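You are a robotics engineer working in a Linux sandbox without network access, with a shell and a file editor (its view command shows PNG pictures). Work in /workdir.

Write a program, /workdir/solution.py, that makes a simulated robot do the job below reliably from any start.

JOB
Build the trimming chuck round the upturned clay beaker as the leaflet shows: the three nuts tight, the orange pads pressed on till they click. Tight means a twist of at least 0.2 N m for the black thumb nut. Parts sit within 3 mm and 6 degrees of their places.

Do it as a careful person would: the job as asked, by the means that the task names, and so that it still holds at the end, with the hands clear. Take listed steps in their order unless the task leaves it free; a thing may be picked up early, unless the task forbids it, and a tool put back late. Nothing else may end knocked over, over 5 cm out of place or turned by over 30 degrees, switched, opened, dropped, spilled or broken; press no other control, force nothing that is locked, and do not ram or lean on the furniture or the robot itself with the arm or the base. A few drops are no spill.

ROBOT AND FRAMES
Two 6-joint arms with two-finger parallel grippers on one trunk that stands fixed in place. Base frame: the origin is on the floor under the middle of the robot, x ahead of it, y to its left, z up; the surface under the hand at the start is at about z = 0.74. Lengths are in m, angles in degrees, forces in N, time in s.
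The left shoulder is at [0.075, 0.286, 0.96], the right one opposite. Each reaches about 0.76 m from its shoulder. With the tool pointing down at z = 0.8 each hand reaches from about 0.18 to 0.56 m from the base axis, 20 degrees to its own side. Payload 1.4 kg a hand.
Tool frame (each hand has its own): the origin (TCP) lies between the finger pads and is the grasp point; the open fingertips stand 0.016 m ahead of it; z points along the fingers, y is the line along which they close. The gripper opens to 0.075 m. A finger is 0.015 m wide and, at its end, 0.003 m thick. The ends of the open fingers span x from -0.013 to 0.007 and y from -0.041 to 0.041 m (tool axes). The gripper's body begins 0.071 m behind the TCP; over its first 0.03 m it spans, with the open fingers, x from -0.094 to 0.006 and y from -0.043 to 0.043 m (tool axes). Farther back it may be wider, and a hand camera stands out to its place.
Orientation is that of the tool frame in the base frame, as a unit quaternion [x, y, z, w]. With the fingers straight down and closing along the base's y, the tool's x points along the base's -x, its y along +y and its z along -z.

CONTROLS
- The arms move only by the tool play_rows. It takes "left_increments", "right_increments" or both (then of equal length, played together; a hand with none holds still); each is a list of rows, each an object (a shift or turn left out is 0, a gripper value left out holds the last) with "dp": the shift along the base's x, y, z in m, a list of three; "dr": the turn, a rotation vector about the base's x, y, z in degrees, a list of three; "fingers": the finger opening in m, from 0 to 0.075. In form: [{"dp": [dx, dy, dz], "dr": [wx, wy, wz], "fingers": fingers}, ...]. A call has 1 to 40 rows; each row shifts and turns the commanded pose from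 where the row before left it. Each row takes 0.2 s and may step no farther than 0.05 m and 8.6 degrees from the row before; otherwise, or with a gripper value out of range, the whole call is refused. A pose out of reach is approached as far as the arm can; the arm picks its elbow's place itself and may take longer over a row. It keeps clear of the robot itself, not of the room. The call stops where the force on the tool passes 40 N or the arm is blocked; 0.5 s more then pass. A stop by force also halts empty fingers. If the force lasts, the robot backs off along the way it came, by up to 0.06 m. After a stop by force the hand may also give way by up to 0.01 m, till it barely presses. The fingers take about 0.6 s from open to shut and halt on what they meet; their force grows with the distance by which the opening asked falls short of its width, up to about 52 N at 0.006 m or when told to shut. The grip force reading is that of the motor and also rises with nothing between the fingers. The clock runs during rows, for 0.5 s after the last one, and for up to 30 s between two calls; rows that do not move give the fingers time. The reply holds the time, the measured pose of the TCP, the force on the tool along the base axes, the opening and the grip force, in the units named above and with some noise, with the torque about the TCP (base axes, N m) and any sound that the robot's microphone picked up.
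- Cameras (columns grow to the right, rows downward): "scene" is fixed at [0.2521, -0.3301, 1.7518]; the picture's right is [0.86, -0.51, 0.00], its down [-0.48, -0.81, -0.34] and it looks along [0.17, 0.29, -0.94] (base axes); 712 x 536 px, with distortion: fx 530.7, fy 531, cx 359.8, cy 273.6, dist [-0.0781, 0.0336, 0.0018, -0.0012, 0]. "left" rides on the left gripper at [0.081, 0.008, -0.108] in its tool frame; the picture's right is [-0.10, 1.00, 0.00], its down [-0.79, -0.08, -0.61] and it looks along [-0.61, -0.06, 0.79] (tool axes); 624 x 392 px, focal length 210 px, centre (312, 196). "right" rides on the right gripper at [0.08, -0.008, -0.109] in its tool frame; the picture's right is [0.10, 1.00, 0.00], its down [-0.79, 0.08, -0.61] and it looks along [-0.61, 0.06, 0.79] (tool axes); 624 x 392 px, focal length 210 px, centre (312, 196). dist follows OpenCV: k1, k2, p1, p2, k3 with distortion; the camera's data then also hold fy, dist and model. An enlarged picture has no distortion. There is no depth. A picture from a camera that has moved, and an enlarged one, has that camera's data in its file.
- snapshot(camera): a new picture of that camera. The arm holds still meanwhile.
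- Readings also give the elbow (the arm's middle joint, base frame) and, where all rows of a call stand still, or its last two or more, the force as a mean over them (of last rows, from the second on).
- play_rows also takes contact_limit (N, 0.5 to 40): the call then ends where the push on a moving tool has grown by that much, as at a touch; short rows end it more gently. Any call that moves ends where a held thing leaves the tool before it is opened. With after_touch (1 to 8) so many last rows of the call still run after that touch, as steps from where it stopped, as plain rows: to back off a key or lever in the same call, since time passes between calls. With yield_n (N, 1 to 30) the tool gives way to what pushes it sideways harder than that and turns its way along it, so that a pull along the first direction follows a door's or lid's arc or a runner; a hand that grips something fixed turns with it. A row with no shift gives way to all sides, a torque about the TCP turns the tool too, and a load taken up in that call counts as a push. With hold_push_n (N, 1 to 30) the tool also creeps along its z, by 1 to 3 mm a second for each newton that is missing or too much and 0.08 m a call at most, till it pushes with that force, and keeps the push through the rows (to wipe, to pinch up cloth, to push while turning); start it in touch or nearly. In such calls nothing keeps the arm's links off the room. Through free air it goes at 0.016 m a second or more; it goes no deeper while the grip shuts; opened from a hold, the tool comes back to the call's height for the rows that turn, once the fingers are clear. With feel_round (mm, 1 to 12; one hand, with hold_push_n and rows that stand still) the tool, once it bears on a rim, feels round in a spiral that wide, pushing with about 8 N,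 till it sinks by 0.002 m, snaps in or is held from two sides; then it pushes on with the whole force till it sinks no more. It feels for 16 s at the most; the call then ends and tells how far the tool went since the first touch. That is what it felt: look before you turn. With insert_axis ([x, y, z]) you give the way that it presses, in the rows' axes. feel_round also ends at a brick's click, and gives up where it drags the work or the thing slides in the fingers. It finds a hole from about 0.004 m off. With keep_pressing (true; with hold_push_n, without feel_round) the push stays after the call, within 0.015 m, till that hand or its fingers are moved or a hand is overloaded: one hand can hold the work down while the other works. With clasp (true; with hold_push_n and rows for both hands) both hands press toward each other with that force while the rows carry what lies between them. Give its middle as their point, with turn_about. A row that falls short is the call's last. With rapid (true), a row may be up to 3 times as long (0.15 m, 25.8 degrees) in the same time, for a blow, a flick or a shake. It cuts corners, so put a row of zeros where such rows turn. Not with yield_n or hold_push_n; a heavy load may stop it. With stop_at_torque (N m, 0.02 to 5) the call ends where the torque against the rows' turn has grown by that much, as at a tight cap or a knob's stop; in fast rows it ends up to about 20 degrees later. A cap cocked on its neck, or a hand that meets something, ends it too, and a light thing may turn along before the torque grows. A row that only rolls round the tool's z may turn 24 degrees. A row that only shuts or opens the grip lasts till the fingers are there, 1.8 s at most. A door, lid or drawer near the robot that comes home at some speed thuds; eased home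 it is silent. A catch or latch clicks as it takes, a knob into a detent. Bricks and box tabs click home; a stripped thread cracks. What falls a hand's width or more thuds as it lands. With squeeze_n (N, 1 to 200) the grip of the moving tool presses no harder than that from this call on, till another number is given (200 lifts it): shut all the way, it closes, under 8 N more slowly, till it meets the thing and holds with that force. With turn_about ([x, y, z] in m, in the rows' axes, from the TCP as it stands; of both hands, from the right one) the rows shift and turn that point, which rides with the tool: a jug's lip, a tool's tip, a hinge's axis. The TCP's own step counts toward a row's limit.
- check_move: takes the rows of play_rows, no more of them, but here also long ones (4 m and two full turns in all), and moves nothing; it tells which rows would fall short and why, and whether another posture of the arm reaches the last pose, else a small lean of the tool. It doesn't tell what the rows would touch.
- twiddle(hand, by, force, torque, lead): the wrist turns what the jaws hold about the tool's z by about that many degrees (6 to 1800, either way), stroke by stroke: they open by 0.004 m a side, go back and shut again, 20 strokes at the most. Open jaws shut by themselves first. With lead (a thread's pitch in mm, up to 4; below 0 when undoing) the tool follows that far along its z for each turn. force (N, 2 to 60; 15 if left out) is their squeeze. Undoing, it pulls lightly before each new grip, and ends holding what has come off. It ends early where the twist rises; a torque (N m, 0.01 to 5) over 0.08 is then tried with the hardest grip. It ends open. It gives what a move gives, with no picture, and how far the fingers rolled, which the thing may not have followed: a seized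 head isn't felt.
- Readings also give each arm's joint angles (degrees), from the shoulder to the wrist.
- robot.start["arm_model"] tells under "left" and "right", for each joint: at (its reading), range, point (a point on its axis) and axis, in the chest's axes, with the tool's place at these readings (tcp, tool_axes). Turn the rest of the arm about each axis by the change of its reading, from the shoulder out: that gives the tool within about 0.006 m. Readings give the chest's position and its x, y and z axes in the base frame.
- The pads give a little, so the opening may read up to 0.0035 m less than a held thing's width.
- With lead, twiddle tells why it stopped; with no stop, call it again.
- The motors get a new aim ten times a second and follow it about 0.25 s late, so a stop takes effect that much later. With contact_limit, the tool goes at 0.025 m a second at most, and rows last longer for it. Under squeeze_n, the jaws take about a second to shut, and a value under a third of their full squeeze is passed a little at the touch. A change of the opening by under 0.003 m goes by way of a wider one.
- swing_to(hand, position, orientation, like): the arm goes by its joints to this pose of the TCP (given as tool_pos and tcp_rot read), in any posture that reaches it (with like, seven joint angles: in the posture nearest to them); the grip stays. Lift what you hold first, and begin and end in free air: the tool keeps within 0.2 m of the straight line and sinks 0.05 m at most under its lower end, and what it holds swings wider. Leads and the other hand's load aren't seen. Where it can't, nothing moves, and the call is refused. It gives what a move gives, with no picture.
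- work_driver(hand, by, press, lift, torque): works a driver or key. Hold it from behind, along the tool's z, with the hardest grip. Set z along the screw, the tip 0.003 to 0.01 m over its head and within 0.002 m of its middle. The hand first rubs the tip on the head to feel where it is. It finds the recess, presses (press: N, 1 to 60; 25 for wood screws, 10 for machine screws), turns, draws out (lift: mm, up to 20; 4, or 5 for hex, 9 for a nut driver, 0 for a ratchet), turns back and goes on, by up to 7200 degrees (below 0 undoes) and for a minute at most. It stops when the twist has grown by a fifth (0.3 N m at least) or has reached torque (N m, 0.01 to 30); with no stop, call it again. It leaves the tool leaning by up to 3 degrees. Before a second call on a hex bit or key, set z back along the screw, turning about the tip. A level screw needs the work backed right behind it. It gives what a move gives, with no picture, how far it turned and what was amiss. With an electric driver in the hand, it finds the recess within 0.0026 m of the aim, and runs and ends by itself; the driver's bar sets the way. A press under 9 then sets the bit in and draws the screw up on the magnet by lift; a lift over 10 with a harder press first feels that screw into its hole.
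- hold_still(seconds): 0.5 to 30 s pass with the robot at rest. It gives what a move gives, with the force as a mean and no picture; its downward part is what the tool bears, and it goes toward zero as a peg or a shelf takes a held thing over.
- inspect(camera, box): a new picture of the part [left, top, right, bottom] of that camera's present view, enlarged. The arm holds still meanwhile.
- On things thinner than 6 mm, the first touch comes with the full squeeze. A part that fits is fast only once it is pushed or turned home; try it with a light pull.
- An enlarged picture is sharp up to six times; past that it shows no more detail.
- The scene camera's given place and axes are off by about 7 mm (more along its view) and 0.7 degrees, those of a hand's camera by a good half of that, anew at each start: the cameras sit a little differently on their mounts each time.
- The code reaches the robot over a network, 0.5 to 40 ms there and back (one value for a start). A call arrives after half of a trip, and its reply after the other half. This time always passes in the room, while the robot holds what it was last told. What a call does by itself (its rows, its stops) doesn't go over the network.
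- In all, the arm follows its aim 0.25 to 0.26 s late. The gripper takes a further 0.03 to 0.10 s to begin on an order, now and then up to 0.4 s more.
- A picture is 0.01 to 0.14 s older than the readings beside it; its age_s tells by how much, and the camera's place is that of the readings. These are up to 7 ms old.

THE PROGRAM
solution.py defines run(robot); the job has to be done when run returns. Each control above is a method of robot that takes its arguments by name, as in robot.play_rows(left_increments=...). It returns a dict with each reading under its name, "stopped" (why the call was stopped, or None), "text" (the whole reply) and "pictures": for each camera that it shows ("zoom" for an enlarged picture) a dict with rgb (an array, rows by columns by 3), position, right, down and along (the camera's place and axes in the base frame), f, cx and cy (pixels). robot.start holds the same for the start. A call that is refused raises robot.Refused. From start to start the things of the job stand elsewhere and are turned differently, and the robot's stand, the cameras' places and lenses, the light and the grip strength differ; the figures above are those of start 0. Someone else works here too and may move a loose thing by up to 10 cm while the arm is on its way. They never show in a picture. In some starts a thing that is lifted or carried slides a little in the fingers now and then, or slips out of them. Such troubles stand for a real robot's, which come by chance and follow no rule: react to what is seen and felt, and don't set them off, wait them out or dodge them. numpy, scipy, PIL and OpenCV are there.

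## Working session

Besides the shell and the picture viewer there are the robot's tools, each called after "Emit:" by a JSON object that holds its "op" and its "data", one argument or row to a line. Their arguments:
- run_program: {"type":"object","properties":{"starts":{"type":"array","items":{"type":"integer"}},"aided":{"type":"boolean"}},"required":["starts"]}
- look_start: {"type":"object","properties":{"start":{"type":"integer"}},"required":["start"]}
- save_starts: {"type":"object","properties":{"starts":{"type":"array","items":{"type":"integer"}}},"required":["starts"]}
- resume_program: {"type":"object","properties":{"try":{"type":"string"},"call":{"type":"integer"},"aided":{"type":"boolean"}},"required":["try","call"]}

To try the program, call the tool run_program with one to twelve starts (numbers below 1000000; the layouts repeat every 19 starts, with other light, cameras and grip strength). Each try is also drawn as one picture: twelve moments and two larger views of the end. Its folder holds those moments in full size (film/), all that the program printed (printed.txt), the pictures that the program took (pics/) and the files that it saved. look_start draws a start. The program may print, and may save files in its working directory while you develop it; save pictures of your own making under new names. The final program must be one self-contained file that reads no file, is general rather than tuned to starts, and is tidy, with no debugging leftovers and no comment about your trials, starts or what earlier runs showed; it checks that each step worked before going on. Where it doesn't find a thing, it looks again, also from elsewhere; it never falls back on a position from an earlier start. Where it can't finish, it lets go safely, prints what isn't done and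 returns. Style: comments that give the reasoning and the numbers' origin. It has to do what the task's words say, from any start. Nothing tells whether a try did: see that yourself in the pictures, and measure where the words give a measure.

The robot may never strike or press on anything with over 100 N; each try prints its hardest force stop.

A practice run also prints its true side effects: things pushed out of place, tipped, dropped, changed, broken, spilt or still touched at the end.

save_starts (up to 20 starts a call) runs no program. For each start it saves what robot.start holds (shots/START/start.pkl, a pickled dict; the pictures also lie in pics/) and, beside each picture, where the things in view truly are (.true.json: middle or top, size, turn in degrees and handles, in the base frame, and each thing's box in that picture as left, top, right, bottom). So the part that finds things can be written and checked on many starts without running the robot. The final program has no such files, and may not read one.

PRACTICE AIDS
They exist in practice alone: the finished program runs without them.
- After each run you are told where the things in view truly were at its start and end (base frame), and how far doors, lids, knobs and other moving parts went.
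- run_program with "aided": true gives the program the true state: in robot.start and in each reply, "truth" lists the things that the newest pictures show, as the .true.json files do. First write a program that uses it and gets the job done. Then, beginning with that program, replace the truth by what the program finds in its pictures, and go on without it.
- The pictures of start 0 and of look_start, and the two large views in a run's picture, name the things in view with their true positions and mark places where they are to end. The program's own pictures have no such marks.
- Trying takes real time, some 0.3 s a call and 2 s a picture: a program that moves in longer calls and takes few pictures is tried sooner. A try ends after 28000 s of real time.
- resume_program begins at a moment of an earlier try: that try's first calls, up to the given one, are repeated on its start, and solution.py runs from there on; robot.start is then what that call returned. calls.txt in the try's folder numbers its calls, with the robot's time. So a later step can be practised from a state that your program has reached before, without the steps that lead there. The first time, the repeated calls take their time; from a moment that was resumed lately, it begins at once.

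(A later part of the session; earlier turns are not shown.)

```bash
cd /workdir; cat src/80_job.py
```

```text
# ---------------------------------------------------------------- the chuck

# The leaflet's steps 2 to 9, in its order. For each kind of part: what guides it, the middle of
# the mouth (stud's tip, hole, ...) on that guide, the heights over the plate's face of that mouth
# and of the part's underside when it is home, and how far from the plate's middle it then stands.
SOCKET_CIRCLE = STUD_CIRCLE - SLIDER_SPAN
STEPS = {
    "slider": ("plate", (STUD_CIRCLE, 0, STUD_HEIGHT), STUD_HEIGHT, 0.0, SOCKET_CIRCLE),
    "nut": ("plate", (STUD_CIRCLE, 0, STUD_HEIGHT), STUD_HEIGHT, SLIDER_BAR, STUD_CIRCLE),
    "pin": ("plate", (0, 0, 0), 0.0, -PIN_HOLE, 0.0),
    "cone": ("pin", (0, 0, 46 * MM), 46 * MM - PIN_HOLE, 0.0, 0.0),
    "beaker": ("plate", (0, 0, 0), 46 * MM - PIN_HOLE, 0.0, 0.0),
    "rod": ("slider", (0, 0, SOCKET_MOUTH), SOCKET_MOUTH, SOCKET_FLOOR, SOCKET_CIRCLE),
    "pad": ("rod", (0, 0, 72 * MM), SOCKET_FLOOR + 72 * MM, SOCKET_FLOOR + ROD_COLLAR, SOCKET_CIRCLE),
    "spinner": ("beaker", (0, 0, 105 * MM), 105 * MM, 105 * MM, 0.0),
}
OVER_BEAKER = 50 * MM       # a pad this far above home clears the beaker's top by 8 mm
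PLAY = doubt(0.7, 1)        # how much a fitted part can shift and rock in its seat
THREAD_LEAD = MM / (2 * np.pi)      # an M6 thread goes a millimetre a turn
BEARING = 0.15              # N m; more twist than this is not the joints' friction
TIGHT = 0.45                # twice what is asked, which leaves room for error in the reading
FIRM = 0.3                  # what a nut so tightened must then stand up to
TRIES = 6                   # at any one step, before giving up


class Seat:
    """One place in the chuck and the part that sits there."""

    def __init__(self, kind, slot, plate, below):
        self.kind, self.slot, self.plate, self.below = kind, slot, plate, below
        self.thing, self.done, self.clicked = None, False, False
        self.point, mouth, self.level, radius = STEPS[kind][1:]
        self.depth = mouth - self.level
        self.ghost = Thing(kind, plate.pose @ SLOTS[slot] @ frame((radius, 0, self.level)))
        # A nut only drops as far as the start of its thread, some 7 mm short of home.
        self.home = 9 * MM if kind == "nut" else 2.3 * MM

    def __str__(self):
        return self.kind + (f" {self.slot + 1}" if KIT[self.kind] > 1 else "")

    @property
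    def guide(self):
        return self.below.thing if self.below else self.plate

    @property
    def mouth(self):
        """The frame of the mouth, upright, where the guide was last seen."""
        pose = self.guide.pose if self.below else self.plate.pose @ SLOTS[self.slot]
        x, y, _ = carry(pose, self.point)
        if self.kind == "spinner":  # midway, it is true both to the beaker and to the plate
            x, y = (np.array([x, y]) + self.plate.place[:2]) / 2
        return upright(x, y, PLATE_FACE + self.level + self.depth, heading(pose))

    @property
    def goal(self):
        return self.mouth @ frame((-SLIDER_SPAN if self.kind == "slider" else 0, 0, -self.depth))

    def offset(self, pose):
        """How far a part at that pose is to the side of the mouth's axis, and above home."""
        hole = pose @ frame((SLIDER_SPAN if self.kind == "slider" else 0, 0, 0))
        return apart(hole, self.mouth), pose[2, 3] - self.goal[2, 3]

    def on_rails(self, height):
        return self.kind == "slider" and height < 2 * RAIL_HEIGHT

    def holds(self, pose, doubtful=0.0):
        """Whether a part at that pose, give or take what is doubtful of it, is home.

        The limits leave some margin on the 3 mm and 6 degrees that are allowed. A pad that has
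        clicked can only be where its rod is.
        """
        aside, above = np.array(self.offset(pose)) - max(doubtful, 6 * MM * self.clicked)
        true = tilt(pose) < (10 if doubtful or self.clicked else 4.5) * DEG
        return true and aside < (1.6 if self.kind == "spinner" else 2.8) * MM and above < self.home


class RackHole(Seat):
    """A hole in the rack, as the seat for a rod that has to be put back."""

    kind, guide, depth, home, clicked = "rod", None, RACK_DEPTH, 8 * MM, False

    def __init__(self, rack, hole):
        self.guide, self.hole = rack, hole

    def __str__(self):
        return "rod for the rack"

    @property
    def mouth(self):
        return upright(*(self.guide.pose @ self.hole)[:2, 3], TABLE + self.hole[2, 3] + RACK_DEPTH)


class Turning:
    """One hand at work on a nut; it leans, and swings about the stud's axis from first to last."""

    def __init__(self, arm, seat, pitch, first, last):
        self.arm, self.seat, self.pitch = arm, seat, pitch
        self.azimuths = np.linspace(first, last, int((first - last) / (8 * DEG)) + 2)
        self.frictions = []     # the torque read at the end of free strokes is the joints' own

    @property
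    def height(self):
        """How far the nut is above home."""
        return self.seat.offset(self.seat.thing.pose)[1]

    @property
    def twist(self):
        return self.arm.torque[2] - np.clip(np.median(self.frictions or [0]), 0, 0.3)

    def grip(self, azimuth, height):
        """The hand stays up for the last two turns, to keep its fingertips off the slider."""
        return grip_pose("nut", raised(self.seat.goal, max(height, 2 * MM)), azimuth, self.pitch)

    def swing_back(self):
        now = azimuth_of(self.arm.pose)
        back = [azimuth for azimuth in self.azimuths[::-1] if wrap(azimuth - now) > 0]
        self.arm.follow([self.grip(azimuth, self.height) for azimuth in [*back, self.azimuths[0]]])

    def take_hold(self):
        arm, pose = self.arm, self.grip(self.azimuths[0], self.height)
        sag = pose[2, 3] - arm.pose[2, 3]  # DEV
        if arm.pose[2, 3] < pose[2, 3] - 1.2 * MM:      # friction in the joints has left it low
            arm.glide(raised(pose, max(-arm.lag[2], 0)))
        print("      sag", round(sag / MM, 1), round((pose[2, 3] - arm.pose[2, 3]) / MM, 1))  # DEV
        arm.set_fingers(0.0)
        if abs(arm.opening - GRIPS["nut"][0] * MM) > 4.5 * MM:
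            raise Trouble("the fingers missed the nut")

    def stroke(self):
        """Turn once through the azimuths; whether the full twist was met."""
        arm, azimuths, twists = self.arm, self.azimuths, []
        # A push of 3 N starts the thread; after that the hand only follows its lead.
        azimuth, height = azimuths[0], self.height - 1.5 * MM * (self.height > 4.5 * MM)
        while azimuth > azimuths[-1] and max(twists, default=0) < TIGHT:
            if not twists or twists[-1] < BEARING:
                if arm.reach_for([self.grip(a, height - THREAD_LEAD * (azimuths[0] - a))
                                  for a in azimuths[azimuths < azimuth]], stop_at_torque=0.3):
                    self.frictions.append(arm.torque[2])
                    return False
                azimuth += min(wrap(azimuth_of(arm.pose) - azimuth), 0)
            azimuth -= 5 * DEG      # once it bears, it goes on in small steps
            arm.reach_for([self.grip(azimuth, height)] * 2)
            twists.append(self.twist)
            print("      twist", round(azimuth / DEG), round(twists[-1], 2), np.round(arm.lag[5] / DEG, 1))  # DEV
        # A weak grip slides round the nut before the full twist is reached.
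        return twists[-1] >= TIGHT or sum(twist > FIRM for twist in twists) >= 5

    def resists(self):
        """Whether the nut stands up to a twist at once; if a fingertip had only caught, it would not."""
        for turn in np.arange(3, 19, 3) * DEG:
            self.arm.reach_for([self.grip(self.azimuths[0] - turn, self.height)] * 2)
            print("      firm", round(turn / DEG), round(self.twist, 2))  # DEV
            if self.twist > FIRM:
                return True
        return False

    def let_go(self):
        arm, nut, middle = self.arm, self.seat.thing, self.azimuths.mean()
        turned = self.azimuths[0] - middle - wrap(azimuth_of(arm.pose) - middle)
        nut.pose = raised(nut.pose, -THREAD_LEAD * turned)
        if self.twist > BEARING:    # ease off first, or the hand would spring on
            arm.play([arm.reading] * 2)
        arm.set_fingers(open_for("nut", RELEASE))


class Job(Hands):
    """Builds the chuck seat by seat, and takes stock afresh whenever something goes wrong."""

    def __init__(self, robot):
        super().__init__(robot)
        self.seats = []
        # A fit that breaks down numerically is a mishap like any other.
        self.mishaps = Trouble, robot.Refused, ValueError, cv2.error

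    def lay_out(self):
        """Find the plate, and from it every seat of the chuck."""
        self.anchor()
        for kind, (guide, *_) in STEPS.items():
            below = [seat for seat in self.seats if seat.kind == guide] or [None]
            for slot in range(KIT[kind]):
                self.seats.append(Seat(kind, slot, self.plate, below[slot % len(below)]))
        self.ghosts = [seat.ghost for seat in self.seats]

    def look_ahead(self):
        """Fetch now, while the plate is still low, what the growing chuck would put out of reach."""
        order = list(STEPS)
        for kind in order:
            later = [ghost for ghost in self.ghosts if order.index(ghost.kind) <= order.index(kind)]
            gone = [thing for earlier in order[:order.index(kind)] for thing in self.loose(earlier)]
            for thing in self.loose(kind):
                on_table = thing.place[2] < TABLE + 2 * MM and not thing.fallen
                if on_table and not self.takeable(thing, *gone, extra=later):
                    self.free_up(thing, later)

    def next_seat(self):
        """The open seat of the earliest step; the farthest first, lest near parts bar the way."""
        waiting = [seat for seat in self.seats if not seat.done]
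        return max((seat for seat in waiting if seat.kind == waiting[0].kind), default=None,
                   key=lambda seat: min(arm.bearing(seat.mouth[:3, 3])[1] for arm in self.arms))

    def fill(self, seat):
        """Put a part into a seat, unless one is there already."""
        things = self.loose(seat.kind)
        if not things:
            raise Trouble(f"no loose {seat.kind} is to be seen")
        thing = next((thing for thing in things if seat.holds(thing.pose)), None)
        if thing is None:
            # What has fallen goes first, before it can roll on or get in the way.
            strays = [thing for thing in things if thing.fallen or thing.place[2] > TABLE + 10 * MM]
            move = self.fetch(strays or things, seat.goal, seat.depth + 15 * MM)
            thing = move.thing
            self.insert(move.arm, seat, move.placed)
        elif seat.kind == "pad" and not seat.clicked:
            move = self.plan(thing, seat.goal, 15 * MM)
            self.grasp(move)
            self.click(move.arm, seat, move.taken)
            self.let_go(move.arm)
        seat.thing, thing.fitted, thing.spread = thing, True, PLAY

    def insert(self, arm, seat, azimuth):
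        """Put the held part into its seat, let go, and see that it sits there."""
        thing, guide, arm.heard_click = arm.held, seat.guide, False
        centre, lowest = seat.mouth[:3, 3], self.holding(arm, seat.goal, azimuth)
        # A pad passes the beaker's top by only 4 mm, so if reach allows, it first stops above that.
        high = seat.kind == "pad" and arm.room(raised(lowest, OVER_BEAKER)) > 6 * MM
        self.travel(arm, raised(lowest, OVER_BEAKER if high else seat.depth + 15 * MM))
        self.make_room(arm, [lowest])
        cameras = arm, self.take_post(arm, centre, lowest)

        def see():
            if guide.spread is not None:
                guide.spread = PLAY
            wanted = [thing] if guide.fitted else [thing, guide]
            if not self.look(wanted, centre, max(thing.shape.reach, 25 * MM), *cameras):
                self.check_hold(arm, cameras[1])
            print("   at", np.round(np.array(seat.offset(thing.pose)) / MM, 1), round(tilt(thing.pose) / DEG, 1), "lag", np.round(arm.lag[:3] / MM, 1))  # DEV
            return seat.offset(thing.pose)

        for count, stir in enumerate(np.linspace(2.5, 5, 8) * MM):
            if count % 3 == 0:      # take bearings, and again if the part keeps catching
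                rim = seat.depth
                if count:
                    arm.glide(self.holding(arm, seat.goal, azimuth, rim + 15 * MM))
                self.look([self.plate if guide.fitted else guide], centre, 0.1, *cameras, thorough=True)
                self.check_hold(arm, cameras[1])
            for _ in range(3):
                aside, above = seat.offset(arm.pose @ arm.grip)
                if aside > 2 * MM and above > rim + 20 * MM:    # over the mouth first, and then down
                    arm.glide(self.holding(arm, seat.goal, azimuth, above + 3 * MM))
                arm.glide(self.holding(arm, seat.goal, azimuth, rim + 3 * MM))
                if see()[0] < 1.0 * MM:
                    break
            above = self.work_in(arm, seat, azimuth, stir)
            if seat.kind == "pad" and (arm.heard_click or above < seat.depth / 3):
                break       # it may click at any moment now, and a picture tells of no sound
            arm.grip_spread = arm.grip_spread + doubt(1, 1)     # a push may shift it in the grip
            aside, above = see()
            if above < seat.home:
                break
            rim = RAIL_HEIGHT if seat.on_rails(above) else seat.depth
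        else:
            raise Trouble(f"the {seat} will not go in")
        # No snug fit centres the beaker and the spinner, so that is done by eye.
        for enough in np.array([0.7, 0.8, 1.0, 1.2, 1.4]) * MM if seat.kind in ("beaker", "spinner") else ():
            if aside > enough:
                arm.glide(self.holding(arm, seat.goal, azimuth, 2.5 * MM))
                self.lower(arm, seat.goal, azimuth, -0.5 * MM)
                aside, _ = see()
        if seat.kind == "pad":
            self.click(arm, seat, azimuth)
        self.let_go(arm)
        if seat.clicked:    # the beaker may hide the pad, but the click has told where it is
            thing.pose = seat.goal
            return self.check_seated(seat, thing)
        self.find_again(thing, 10 * MM, *cameras)
        print("   final", seat, np.round(np.array(seat.offset(thing.pose)) / MM, 1), round(tilt(thing.pose) / DEG, 1))  # DEV
        if not seat.holds(thing.pose):
            raise Trouble(f"the {seat} does not sit right")

    def check_seated(self, seat, thing):
        """See that a part which was home has not been knocked, as far as any camera shows it.

        From afar the cameras are good to some 3 mm only, so this is no measure of the fit.
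        """
        thing.spread = PLAY
        pictures = [self.eyes.shoot(arm, thing.middle, thing.shape.reach + 30 * MM)
                    for arm in (*self.arms, None)]
        share = self.eyes.study(pictures, [thing])[thing]
        print("   seated", seat, share, np.round(np.array(seat.offset(thing.pose)) / MM, 1), round(tilt(thing.pose) / DEG, 1))  # DEV
        if share is not None and (share < GONE or not seat.holds(thing.pose, 3 * MM)):
            if seat.kind == "spinner":  # nothing rests on it, so it can be put on again
                seat.thing, seat.done, thing.fitted = None, False, False
            raise Trouble(f"the {seat} has not stayed in its place")

    def set_down(self, arm, pose, azimuth):
        """A rod only stands in the rack, where it has to be worked in like any other seat."""
        thing = arm.held
        if thing.kind != "rod" or azimuth is None:
            return super().set_down(arm, pose, azimuth)
        rack = self.loose("rack")[0]
        seat = RackHole(rack, min(RACK_HOLES, key=lambda hole: apart(rack.pose @ hole, pose)))
        self.insert(arm, seat, azimuth)
        thing.pose, thing.spread = seat.goal, STANDING

    def work_in(self, arm, seat, azimuth, stir):
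        """Lower the part, stirring it under a light push where it catches; the height it got to."""
        goal, caught = seat.goal, np.inf
        for _ in range(4):
            height = self.lower(arm, goal, azimuth, (-3.5 if seat.depth else -0.5) * MM, leg=3 * MM)
            print("   lowered", round(height / MM, 1), np.round(arm.lag[:3] / MM, 1))  # DEV
            if seat.on_rails(height):
                return self.off_rails(arm, seat, azimuth, height, stir / 2)
            if height < seat.home or height > caught - 1.5 * MM or not seat.depth:
                break
            caught, poses = height, []
            for share in np.r_[np.linspace(0.25, 1, 26), 0]:    # two and a half widening rounds
                way = share * stir * np.array([np.cos(21 * share), np.sin(21 * share), 0])
                poses.append(self.holding(arm, shifted(goal, way), azimuth, height - 3 * MM))
            arm.reach_for(poses)
        return height

    def off_rails(self, arm, seat, azimuth, height, shift):
        """Lift a slider that rests on a rail, and set it down a little to either side, then askew.

        The rails leave it 0.6 mm a side, which is too little to see, and its flat foot does not slide.
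        """
        for aside, askew in np.array([(1, 0), (-1, 0), (0, 1), (0, -1)]) * shift:
            if height < 0.4 * RAIL_HEIGHT:
                break
            hole = seat.goal @ upright(SLIDER_SPAN, aside, 0, askew / SLIDER_SPAN)
            aim = hole @ frame((-SLIDER_SPAN, 0, 0))
            arm.glide(self.holding(arm, aim, azimuth, RAIL_HEIGHT + 3 * MM))
            height = self.lower(arm, aim, azimuth, -3.5 * MM, leg=3 * MM)
            print("   rails", aside, askew, round(height / MM, 1), np.round(arm.lag[:3] / MM, 1))  # DEV
        return height

    def click(self, arm, seat, azimuth):
        """Press a pad on until it has been heard to click.

        Its catch takes at some 5 N, and 14 mm of lag is 10 to 20 N. So a pad that bears this
        much at the height of its rod's collar has clicked, even if the sound was missed.
        """
        for give in np.array([5, 8, 11, 14]) * MM:
            height = self.lower(arm, seat.goal, azimuth, -22 * MM, leg=3 * MM, give=give)
            print("   press", round(height / MM, 1), np.round(arm.lag[:3] / MM, 1), arm.force, arm.heard_click)  # DEV
            if arm.heard_click:
                break
        else:
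            if arm.lag[2] < give or height > seat.home:
                raise Trouble(f"the {seat} did not click")
        seat.clicked = arm.heard_click = True

    # ------------------------------------------------------------ nuts

    def strokes(self, nut):
        """The arm, pitch and run of azimuths (falling: clockwise) that turn a nut the most."""
        sunk = [nut.place[0], nut.place[1], PLATE_FACE + SLIDER_BAR]
        relief, best = self.relief(nut), (0, None)
        tables = [self.costs("nut", place, relief, spare=RELEASE, slack=4 * MM)
                  for place in (nut.place, sunk)]
        for arm, table in zip(self.arms, np.maximum(*tables)):
            ahead = round(arm.bearing(nut.place)[0] / TURN_STEP)
            turns = np.arange(ahead + 17, ahead - 18, -1)   # wider strokes would miss the axis
            for pitch, costs in zip(PITCHES, table):
                costs = costs[turns % len(AZIMUTHS)]
                runs, count = ndimage.label(np.isfinite(costs))
                for run in (runs == i + 1 for i in range(count)):
                    failures = sum(move.arm is arm and move.pitch == pitch for move in self.failed)
                    worth = (run.sum() - 1) / (4 + costs[run].mean()) / (1 + failures)
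                    if worth > best[0]:
                        best = worth, (arm, pitch, turns[run] * TURN_STEP)
        if best[1] is None:
            raise Trouble("no hand can turn the nut")
        return best[1]

    def tighten(self, seat):
        """Run a nut down its stud and seat it, then try it once more with a fresh grip."""
        nut = seat.thing
        arm, pitch, azimuths = self.strokes(nut)
        print("strokes", arm.side, round(pitch / DEG), np.round(azimuths[[0, -1]] / DEG))  # DEV
        self.last_move = Move(0, nut, arm, pitch, azimuths[0], azimuths[-1], PLAIN, seat.goal)
        turning, seems_tight = Turning(arm, seat, pitch, azimuths[0], azimuths[-1]), False
        self.straddle(arm, nut, azimuths[-1], pitch, spare=RELEASE)
        self.make_room(arm, [turning.grip(azimuth, 0) for azimuth in turning.azimuths])
        for count in range(int(12 * 2 * np.pi / np.ptp(azimuths))):     # six or seven turns are due
            turning.swing_back()
            nut.spread = doubt((0.4, 0.4, 1), 0.7)
            if seems_tight or count % 3 == 0:
                self.find_again(nut, 15 * MM, arm)
            turning.take_hold()
            tight = seems_tight and turning.resists()
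            if seems_tight and not tight: print("!! not firm")  # DEV
            seems_tight = not seems_tight and turning.stroke()
            print("   stroke", count, round(turning.height / MM, 1), seems_tight, arm.torque, np.round(arm.lag / [MM, MM, MM, DEG, DEG, DEG], 1))  # DEV
            turning.let_go()
            if tight:
                break
        else:
            raise Trouble(f"{seat} does not come tight")
        self.rise_from(arm, nut)
        self.find_again(nut, 15 * MM, arm)
        print("   tight at", np.round(np.array(seat.offset(nut.pose)) / MM, 1))  # DEV
        if seat.offset(nut.pose)[1] > 2.5 * MM:
            raise Trouble(f"{seat} binds before it is down")

    # ------------------------------------------------------------ the whole

    def still_holds(self, arm):
        """Feel whether the part is still between the fingers; if not, note where it fell."""
        thing = arm.held
        if thing:
            arm.set_fingers(0.0)
            if arm.opening < (GRIPS[thing.kind][0] - 5) * MM:
                self.things.remove(thing)
                self.dropped.append(thing)
                thing.pose, arm.held = arm.pose @ arm.grip, None
        return arm.held is not None

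    def free_hands(self):
        """After a mishap: put down what is still held, open the fingers and lift them clear."""
        for arm in self.arms:
            if arm.held and arm.held.kind == "pad" and arm.heard_click:     # it would draw its rod out
                place = (arm.pose @ arm.grip)[:3, 3]
                min(self.seats, key=lambda seat: norm(seat.goal[:3, 3] - place)).clicked = True
                self.let_go(arm)
            if not self.still_holds(arm):
                arm.set_fingers(min(arm.opening + 2 * RELEASE, WIDE_OPEN), squeeze_n=200)
            clear = pulled_in(arm, [raised(arm.pose, 35 * MM)], 4 * MM)[0]     # past the deepest seat
            if clear[2, 3] < 1.0:
                arm.reach_for(between(arm.pose, clear, 6 * MM))
            if arm.held:
                with contextlib.suppress(Trouble):
                    self.put_aside(arm)
            if self.still_holds(arm):   # there is no better place for it than straight down
                pose = arm.pose @ arm.grip
                with contextlib.suppress(Trouble):
                    self.lower(arm, pose, None, TABLE - pose[2, 3] - 5 * MM)
                self.dropped.append(arm.held)
                self.let_go(arm)

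    def build(self):
        """Work through the leaflet; after any mishap, free the hands and take stock afresh."""
        failures = collections.Counter()
        while True:
            step, self.last_move = "taking stock", None
            try:
                if failures:
                    self.free_hands()
                if not self.seats:
                    self.lay_out()
                self.survey()
                step = "clearing the way"
                if failures[step] < 3:      # it is only a precaution
                    self.look_ahead()
                while seat := self.next_seat():
                    step = str(seat)
                    self.check_table()
                    if seat.thing is None:
                        self.fill(seat)
                    if seat.kind == "nut":
                        self.tighten(seat)
                    seat.done, self.last_move = True, None
                    self.failed.clear()
                step = "the last look"
                self.face_both(20 * DEG)
                for seat in self.seats:
                    self.check_seated(seat, seat.thing)
                return
            except self.mishaps as trouble:
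                print(f"!! {step}: {trouble}")  # DEV
                if not isinstance(trouble, Trouble): traceback.print_exc(file=sys.stdout)  # DEV
                failures[step] += 1
                if failures[step] == TRIES:
                    raise Trouble(f"{step}: {trouble}") from trouble
                if self.last_move:
                    self.failed.append(self.last_move)


def run(robot):
    job = Job(robot)
    try:
        job.build()
    except job.mishaps as trouble:
        with contextlib.suppress(*job.mishaps):
            job.free_hands()
            job.face_both(None)
        undone = [str(seat) for seat in job.seats if not seat.done] or ["the check of the whole chuck"]
        print(f"Gave up at {trouble}. Not done: {', '.join(undone) if job.seats else 'everything'}.")
    else:
        print("The chuck is built: the nuts are tight and the pads have clicked.")
```

```bash
cd /workdir; python - <<'E'
L=[l.split() for l in open('runs/062_start416/calls.txt')]
out=[];prev=None
for l in L:
    if float(l[1])<290: continue
    k=l[3]
    if k==prev: out[-1][2]+=1; out[-1][3]=l[1]
    else: out.append([l[0],k,1,l[1]])
    prev=k
print(' '.join(f"{a}:{b[:4]}x{c}@{d}" for a,b,c,d in out))
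E
cat dev/ctx.sh; cat dev/build.py; cat dev/stub_res.py
```

```text
253:playx1@290.4 254:inspx1@290.4 255:playx3@294.3 258:inspx1@294.3 259:playx2@305.6 261:inspx4@308.4 265:playx1@309.9 266:inspx2@309.9 268:playx1@311.1 269:inspx2@311.1 271:playx4@316.6 275:inspx2@316.7 277:playx3@320.5 280:inspx2@320.6 282:playx1@328.3 283:inspx1@328.3 284:playx1@332.5 285:inspx1@332.6 286:playx1@334.0 287:inspx1@334.0 288:playx8@360.2 296:inspx18@361.8 314:playx2@374.3 316:inspx6@379.3 322:playx1@384.1 323:inspx2@385.0 325:playx1@389.8 326:inspx1@389.8 327:playx1@395.0 328:inspx1@395.1 329:playx1@400.4 330:inspx10@403.1 340:playx2@413.2 342:inspx1@413.2 343:playx1@418.2 344:inspx1@418.2 345:playx7@438.8 352:inspx19@440.4 371:playx2@452.8 373:inspx6@457.9 379:playx1@462.7 380:inspx2@463.6 382:playx1@468.4 383:inspx1@468.4 384:playx1@473.6 385:inspx1@473.6 386:playx1@479.0 387:inspx10@482.0 397:playx2@492.1 399:inspx1@492.1 400:playx1@494.4 401:inspx1@494.4 402:playx1@495.8 403:inspx1@495.8 404:playx1@500.1 405:inspx1@500.1 406:playx12@529.0 418:inspx1@529.0 419:playx13@558.6 432:inspx1@558.6 433:playx12@586.8 445:inspx1@586.8 446:playx12@616.2 458:inspx1@616.2 459:playx12@646.0 471:inspx1@646.0 472:playx12@676.3 484:inspx1@676.3 485:playx12@705.0 497:inspx1@705.0 498:playx13@735.4 511:inspx1@735.4 512:playx12@764.7 524:inspx1@764.7 525:playx12@793.6 537:inspx1@793.6 538:playx12@822.9 550:inspx1@822.9 551:playx12@852.1 563:inspx1@852.2 564:playx12@881.4 576:inspx1@881.4 577:playx15@909.2 592:inspx1@909.3 593:playx5@915.0 598:inspx7@915.6 605:playx1@925.7 606:inspx1@925.7 607:playx1@927.5 608:inspx1@927.5 609:playx1@928.8 610:inspx1@928.8 611:playx2@931.7 613:inspx1@931.7 614:playx2@946.4 616:inspx4@949.8 620:playx1@951.4 621:inspx2@951.4 623:playx1@952.6 624:inspx2@952.6 626:playx6@965.6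 632:inspx2@965.6 634:playx3@969.4 637:inspx2@969.4 639:playx1@977.3 640:inspx1@977.3 641:playx1@978.9 642:inspx1@978.9 643:playx1@980.4 644:inspx1@980.4 645:playx2@986.6 647:inspx1@986.6 648:playx11@1022.9 659:inspx30@1025.0 689:playx2@1037.5 691:inspx6@1042.8 697:playx1@1047.6 698:inspx2@1048.4 700:playx1@1053.2 701:inspx1@1053.2 702:playx1@1058.4 703:inspx1@1058.4 704:playx1@1063.7 705:inspx9@1066.3 714:playx1@1073.1 715:inspx4@1073.3 719:playx5@1092.2 724:inspx17@1093.8 741:playx2@1106.2 743:inspx6@1111.9 749:playx1@1116.7 750:inspx2@1117.6 752:playx1@1122.5 753:inspx1@1122.5 754:playx1@1127.7 755:inspx1@1127.7 756:playx1@1133.1 757:inspx9@1136.1 766:playx1@1143.7 767:inspx4@1143.9 771:playx5@1166.9 776:inspx30@1169.3 806:playx2@1181.8 808:inspx6@1187.6 814:playx1@1192.4 815:inspx2@1193.3 817:playx1@1198.1 818:inspx1@1198.1 819:playx1@1203.4 820:inspx1@1203.4 821:playx1@1208.8 822:inspx9@1211.7 831:playx2@1221.6 833:inspx4@1221.8 837:playx5@1242.3 842:inspx37@1245.3 879:playx2@1257.7 881:inspx7@1263.4 888:playx1@1268.2 889:inspx2@1269.1 891:playx1@1273.9 892:inspx1@1273.9 893:playx1@1279.1 894:inspx1@1279.1 895:playx1@1284.5 896:inspx9@1287.5 905:playx1@1292.7 906:inspx4@1292.9 910:playx5@1310.5 915:inspx35@1313.4 950:playx2@1326.0 952:inspx6@1332.2 958:playx1@1337.1 959:inspx2@1337.9 961:playx1@1342.8 962:inspx1@1342.8 963:playx1@1348.1 964:inspx1@1348.2 965:playx1@1353.6 966:inspx9@1356.8 975:playx1@1362.0 976:inspx1@1362.0 977:playx1@1363.7 978:inspx4@1363.9 982:playx5@1381.5
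grep -v -E "^SAVED|^MISSING" /workdir/runs/$1/log.txt | grep -m${3:-3} -B${2:-6} "^!!" | sed -E 's/ +/ /g' | cut -c1-165
"""src/*.py -> solution.py without the DEV lines"""
import glob,ast,sys,re,collections
head=open('/workdir/dev/head.txt').read()
text=head+''.join(open(f).read() for f in sorted(glob.glob('/workdir/src/*.py')))
text='\n'.join(l for l in text.split('\n') if not l.rstrip().endswith('# DEV'))
tree=ast.parse(text)
out=sys.argv[1] if len(sys.argv)>1 else '/workdir/solution.py'
open(out,'w').write(text)
print(out,len(text.split('\n')),'lines')
for i,l in enumerate(text.split('\n'),1):
    if len(l)>110: print('long',i,len(l))
# names that are stored but never loaded
loads=collections.Counter(n.id for n in ast.walk(tree) if isinstance(n,ast.Name) and isinstance(n.ctx,ast.Load))
attrs=collections.Counter(n.attr for n in ast.walk(tree) if isinstance(n,ast.Attribute) and isinstance(n.ctx,ast.Load))
for n in ast.walk(tree):
    if isinstance(n,(ast.FunctionDef,ast.ClassDef)) and not n.name.startswith('__') and not loads[n.name] and not attrs[n.name] and n.name!='run': print('unused def',n.name)
    if isinstance(n,ast.Attribute) and isinstance(n.ctx,ast.Store) and not attrs[n.attr]: print('unused attr',n.attr,n.lineno)
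    if isinstance(n,ast.FunctionDef):
        l={m.id for m in ast.walk(n) if isinstance(m,ast.Name) and isinstance(m.ctx,ast.Load)}
        for m in ast.walk(n):
            if isinstance(m,ast.Name) and isinstance(m.ctx,ast.Store) and m.id not in l and m.id!='_': print('unused local',m.id,m.lineno)
            if isinstance(m,ast.arg) and m.arg not in l and m.arg not in('self','cls','_'): print('unused arg',m.arg,m.lineno)
for n in tree.body:
    if isinstance(n,ast.Assign):
        for m in ast.walk(n):
            if isinstance(m,ast.Name) and isinstance(m.ctx,ast.Store) and not loads[m.id]: print('unused global',m.id)
    if isinstance(n,(ast.Import,ast.ImportFrom)):
        for a in n.names:
            if not loads[a.asname or a.name]: print('unused import',a.name)
import builtins
stored={n.id for n in ast.walk(tree) if isinstance(n,ast.Name) and isinstance(n.ctx,ast.Store)}|{n.arg for n in ast.walk(tree) if isinstance(n,ast.arg)}|{n.name for n in ast.walk(tree) if isinstance(n,(ast.FunctionDef,ast.ClassDef,ast.ExceptHandler))}|{a.asname or a.name for n in ast.walk(tree) if isinstance(n,(ast.Import,ast.ImportFrom)) for a in n.names}
print('undefined',[k for k in loads if k not in stored and not hasattr(builtins,k)])
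import sys,glob; sys.path.insert(0,'/workdir/dev')
from h2 import *
STATES={'329':'s_058_start329_143','310':'s_058_start310_163','325':'s_058_start325_313'}
def run(robot):
    H=load(robot,STATES[tag().split('start')[1][:3]])
    def f():
        seat=H.next_seat(); H.fill(seat); print('DONE',seat)
    go(H,f)
    print(''.join(l for l in open('log.txt') if l.startswith(('   ','plan'))))
```

```bash
cd /workdir; ls runs/062_start416/pics | grep png | awk -F_ '{printf "%s ", $0}' | tr ' ' '\n' | awk -F_ '($1>=278 && $1<=300)||($1>=636 && $1<=662)||($1>=712 && $1<=726)' | tr '\n' ' '; echo; cat runs/062_start416/pics/$(ls runs/062_start416/pics | grep json | sed -n 200p); echo; sed -n 1,256p src/40_arm.py
```

```text
278_zoom.png 279_zoom.png 283_zoom.png 285_zoom.png 287_zoom.png 291_zoom.png 295_zoom.png 296_zoom.png 297_zoom.png 298_zoom.png 300_zoom.png 645_zoom.png 651_zoom.png 652_zoom.png 653_zoom.png 654_zoom.png 655_zoom.png 656_zoom.png 657_zoom.png 659_zoom.png 661_zoom.png 714_zoom.png 715_zoom.png 716_zoom.png 717_zoom.png 718_zoom.png 719_zoom.png 720_zoom.png 721_zoom.png 722_zoom.png 723_zoom.png 724_zoom.png 725_zoom.png 726_zoom.png 
{"position": [0.5386, -0.0185, 0.8492], "right": [0.296, 0.9551, -0.0058], "down": [0.0103, 0.0029, 0.9999], "along": [0.9551, -0.2961, -0.009], "f": 1261.0, "cx": 288.0, "cy": 487.0, "age_s": 0.037}


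# ---------------------------------------------------------------- the arms

class Trouble(Exception):
    """A step did not work out; the text says how."""


class Linkage:
    """Closed-form kinematics of one arm, from the lengths in the robot's own arm model."""

    def __init__(self, model, chest):
        used = [0, 1, 3, 4, 5, 6]   # the model's third joint does not exist on this arm
        points = np.array(model["point"])[used] + chest
        axes = unit(np.array(model["axis"])[used])
        self.limits = np.array(model["range"])[used] * DEG
        self.base = points[0] * [1, 1, 0]
        out = unit((points[3] - self.base) * [1, 1, 0])
        tool = frame(np.array(model["tcp"]) + chest, np.array(model["tool_axes"]).T)
        wrist = points[4] + axes[4] * ((points[5] - points[4]) @ axes[4])
        self.wrist = carry(inverse(tool), wrist)
        self.shoulder = np.array([(points[1] - self.base) @ out, points[1][2]])
        self.links = norm(np.diff([*points[1:4], wrist], axis=0))
        # The readings of the model's own pose fix the zero and the sense of every joint.
        across = np.cross(UP, out)
        self.sense = np.sign([axes[0] @ UP, *(axes[1:4] @ across), axes[4] @ out,
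                              axes[5] @ tool[:3, 2]])
        self.zero = 0.0
        self.zero = np.array(model["at"])[used] * DEG - self.solve(tool)[0]

    def solve(self, poses):
        """Joint angles for tool poses, with the joints' points and axes and the spare reach."""
        z, y = poses[..., :3, 2], poses[..., :3, 1]
        wrist = poses[..., :3, :3] @ self.wrist + poses[..., :3, 3]
        out = unit((wrist - self.base) * [1, 1, 0])
        across = np.cross(UP, out)

        def dot(a, b):
            return (a * b).sum(-1)

        def in_plane(angle):
            return np.sin(angle)[..., None] * out + np.cos(angle)[..., None] * UP

        last = unit(z - dot(z, across)[..., None] * across)
        shoulder = self.base + self.shoulder[0] * out + self.shoulder[1] * UP
        fourth = wrist - self.links[2] * last
        line = fourth - shoulder
        upper, fore, span = self.links[0], self.links[1], norm(line)
        bend = np.arccos(np.clip((span ** 2 - upper ** 2 - fore ** 2) / (2 * upper * fore), -1, 1))
        lift = (np.arctan2(dot(line, out), line[..., 2])
                - np.arctan2(fore * np.sin(bend), upper + fore * np.cos(bend)))
        dip = np.pi - np.arctan2(dot(last, out), -last[..., 2])
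        swivel = np.cross(last, across)
        side = np.cross(swivel, z)
        angles = np.stack([np.arctan2(out[..., 1], out[..., 0]), lift, bend, dip - lift - bend,
                           np.arcsin(dot(z, across)),
                           np.arctan2(dot(np.cross(side, y), z), dot(side, y))], -1)
        points = [self.base + 0 * out, shoulder, shoulder + upper * in_plane(lift), fourth, wrist, wrist]
        axes = [UP + 0 * out, across, across, across, swivel, z]
        return (angles * self.sense + self.zero, np.stack(points, -2), np.stack(axes, -2),
                upper + fore - span)

    def turned(self, pose, change):
        """Where the tool gets to from a pose when the joints turn by that much."""
        _, points, axes, _ = self.solve(pose)
        for point, turn in zip(points[::-1], (axes * (change * self.sense)[:, None])[::-1]):
            pose = frame(point, rot(turn)) @ frame(-point) @ pose
        return pose

    def limb(self, poses):
        """The arm's middle line, from the shoulder to the motor that stands out from the wrist."""
        _, points, axes, _ = self.solve(poses)
        return np.concatenate([points[..., 1:5, :], points[..., 4:5, :] + 0.075 * axes[..., 4:5, :]], -2)

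    def room(self, poses):
        """How far inside the workspace poses lie (m); a degree of a joint counts as 2 mm."""
        angles, _, _, spare = self.solve(poses)
        inside = np.minimum(angles - self.limits[:, 0], self.limits[:, 1] - angles)
        inside[..., 2] = self.limits[2, 1] - angles[..., 2]    # a straight elbow is in spare
        return np.minimum(spare, inside.min(-1) / DEG * 2 * MM)


class Arm:
    """One arm: its commands, and a Kalman filter on where its tool truly is.

    The tool's true pose differs from the reading by a shift and turn of the whole arm, an
    offset in each joint, sag in the three pitch joints, and a rest that changes with posture.
    """

    REST = doubt(1.2, 0.35)
    # Sized by the stated errors: a centimetre for the whole, degrees in the wrist.
    UNKNOWN = block_diag(doubt((12, 12, 4), (0.3, 0.3, 0.7)),
                         np.diag((np.array([0.7, 0.7, 1, 2, 2, 2, 1.5, 2, 6]) * DEG) ** 2), REST)

    def __init__(self, robot, side):
        self.robot, self.side, self.outward = robot, side, 1 if side == "left" else -1
        start = robot.start
        self.linkage = Linkage(start["arm_model"][side], np.array(start["chest position"]))
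        self.error, self.covariance = np.zeros(21), self.UNKNOWN.copy()
        self.angles = None
        self.take(start)
        self.command = self.reading
        self.given_mount = inverse(self.reading) @ Picture(start["pictures"][side]).given
        self.mount = self.given_mount
        self.held = self.grip = self.grip_spread = None
        self.heard_click = self.calibrated = self.blocked = False

    def take(self, reply):
        side = self.side
        self.opening = reply[side + "_gripper_width"]
        self.force = np.array(reply[side + "_ft_force"])  # DEV
        self.torque = np.array(reply[side + "_ft_torque"])
        self.note(frame(reply[side + "_tool_pos"],
                        Rotation.from_quat(reply[side + "_tcp_rot"]).as_matrix()))

    def note(self, reading):
        """Take in a new reading; the more the joints moved, the less the old rest says."""
        angles = self.linkage.solve(reading)[0]
        if self.angles is not None:
            kept = np.r_[np.ones(15), np.full(6, np.exp(-norm(angles - self.angles) / (25 * DEG)))]
            self.error *= kept
            self.covariance *= np.outer(kept, kept)
            self.covariance[15:, 15:] += self.REST * (1 - kept[-1] ** 2)
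        self.reading, self.angles = reading, angles

    def effect(self, reading):
        """How each entry of the error nudges the tool at that reading (or those readings)."""
        angles, points, axes, _ = self.linkage.solve(reading)
        tip = reading[..., None, :3, 3]
        joints = np.concatenate([np.cross(axes, tip - points), axes], -1)
        whole = np.eye(6) + np.zeros_like(joints)
        whole[..., 3:, :3] = np.cross(np.eye(3), tip - points[..., 1:2, :])
        weight = (points[..., 4:5, :] + tip) / 2
        levers = (np.cross(UP, weight - points[..., 1:4, :]) * axes[..., 1:2, :]).sum(-1)
        kept = np.exp(-norm(angles - self.angles) / (25 * DEG))[..., None, None]
        rows = [whole, joints, joints[..., 1:4, :] * levers[..., None], kept * np.eye(6)]
        return np.concatenate(rows, -2).swapaxes(-1, -2)

    @property
    def pose(self):
        return nudged(self.reading, self.effect(self.reading) @ self.error)

    @property
    def spread(self):
        effect = self.effect(self.reading)
        return effect @ self.covariance @ effect.T

    def learn(self, tool):
        """Fold a fit of the tool's pose, begun from pose and spread, into the filter."""
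        gain = self.covariance @ self.effect(self.reading).T @ np.linalg.inv(tool.doubt)
        self.error += gain @ gap(tool.local, tool.guess)
        self.covariance -= gain @ (tool.doubt - tool.spread) @ gain.T
        self.covariance[15:, 15:] += doubt(0.1, 0.03)   # readings are steady to 0.1 mm

    def as_read(self, pose):
        """The reading at which the tool will truly be at that pose."""
        reading = pose
        for _ in range(2):
            reading = nudged(pose, -self.effect(reading) @ self.error)
        return reading

    def roughly_as_read(self, poses):
        """The same for many poses at once, good enough to judge their reach."""
        poses = np.array(poses)
        step = self.effect(poses) @ self.error
        turn = Rotation.from_rotvec(-step[..., 3:].reshape(-1, 3)).as_matrix()
        poses[..., :3, 3] -= step[..., :3]
        poses[..., :3, :3] = turn.reshape(*poses.shape[:-2], 3, 3) @ poses[..., :3, :3]
        return poses

    def room(self, poses):
        return self.linkage.room(self.roughly_as_read(poses))

    def solids(self, opening=None):
        return hand_solids(round((self.opening if opening is None else opening) / MM), self.side)

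    def skin(self, opening=None):
        opening = self.opening if opening is None else opening
        return hand_skin(2 * round(opening / MM / 2), self.side)

    def bearing(self, place):
        """Direction and distance of a place from the arm's base."""
        way = np.asarray(place)[..., :2] - self.linkage.base[:2]
        return np.arctan2(way[..., 1], way[..., 0]), norm(way)

    def steps(self, start, end):
        """The way from one command to the next, halved until each step is fit for a row.

        The straighter the arm, the faster its elbow swings for a given gain in reach, and the hand
        can then take seconds to settle, unseen by the readings. So the last of the reach is used
        up gently: at 10 mm to spare the elbow opens by under a degree a row.
        """
        step = gap(end, start)
        before, after = 0.16 / np.maximum(self.linkage.solve(np.array([start, end]))[3], 5 * MM)
        if max(norm(step[:3]) / 0.049, norm(step[3:]) / (8.5 * DEG), after - before) <= 1:
            return [step]
        middle = nudged(start, step / 2)
        return self.steps(start, middle) + self.steps(middle, end)

    def play(self, commands, fingers=None, **options):
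        """Send command poses (as read), one a row; whether the arm went through them all."""
        grip = {} if fingers is None else {"fingers": float(np.clip(fingers, 0, WIDE_OPEN))}
        rows = [{"dp": step[:3].tolist(), "dr": (step[3:] / DEG).tolist(), **grip}
                for ends in zip([self.command, *commands], commands) for step in self.steps(*ends)]
        for first in range(0, len(rows), 40):
            reply = self.robot.play_rows(**{self.side + "_increments": rows[first:first + 40]},
                                         **options)
            self.take(reply)
            self.heard_click |= bool(re.search("heard.*(snap|click)", reply["text"]))
            for l in reply["text"].split("\n"):  # DEV
                if l and not l.startswith(("left_", "right_", "chest", "time_s", "truth")) and "joints allow" not in l and "snap" not in l and "torque" not in l and "stops so far" not in l: print("!! note", l[:200])  # DEV
            self.blocked = bool(reply["stopped"])
            if self.blocked or "out of reach" in reply["text"]:
                # The controller has dropped the rest and goes on from where the tool got to.
                self.command = self.reading
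                return False
        self.command = commands[-1]
        return True

    def reach_for(self, poses, fingers=None, **options):
        """Go through true poses; a last row of rest lets the arm catch up."""
        commands = [self.as_read(pose) for pose in poses]
        return self.play(commands + commands[-1:], fingers, **options)

    def follow(self, poses, fingers=None, short=0.0):
        """The same through free air; for want of reach it may end that far short.

        There the reading also tells what is truly commanded. Part of the lag is friction, which turns
        with the motion, so only a share is believed; least in height, where the lag has to tell a touch.
        """
        if not self.reach_for(poses, fingers):
            if self.blocked or norm(gap(poses[-1], self.pose)[:3]) > short:
                raise Trouble(f"the {self.side} arm was stopped on its way")
        self.command = nudged(self.command, self.lag * [0.4, 0.4, 0.15, 0.4, 0.4, 0.4])

    def journey(self, way, fingers=None):
        """A long way. The soft joints swing on after it and would spoil a picture, hence 1.4 s of rest."""
        self.follow([*way, *[way[-1]] * 7], fingers, short=10 * MM)

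    def glide(self, pose, step=6 * MM, fingers=None):
        """A short straight move."""
        self.follow(between(self.pose, pose, step), fingers)

    @property
    def lag(self):
        return gap(self.reading, self.command)

    def set_fingers(self, opening, **options):
        self.play([self.command] * 2, opening, **options)


def between(start, end, step, turn=6 * DEG):
    """Poses along the straight way, the end included."""
    way = gap(end, start)
    count = int(max(norm(way[:3]) / step, norm(way[3:]) / turn)) + 1
    return [nudged(start, way * (i + 1) / count) for i in range(count)]
```

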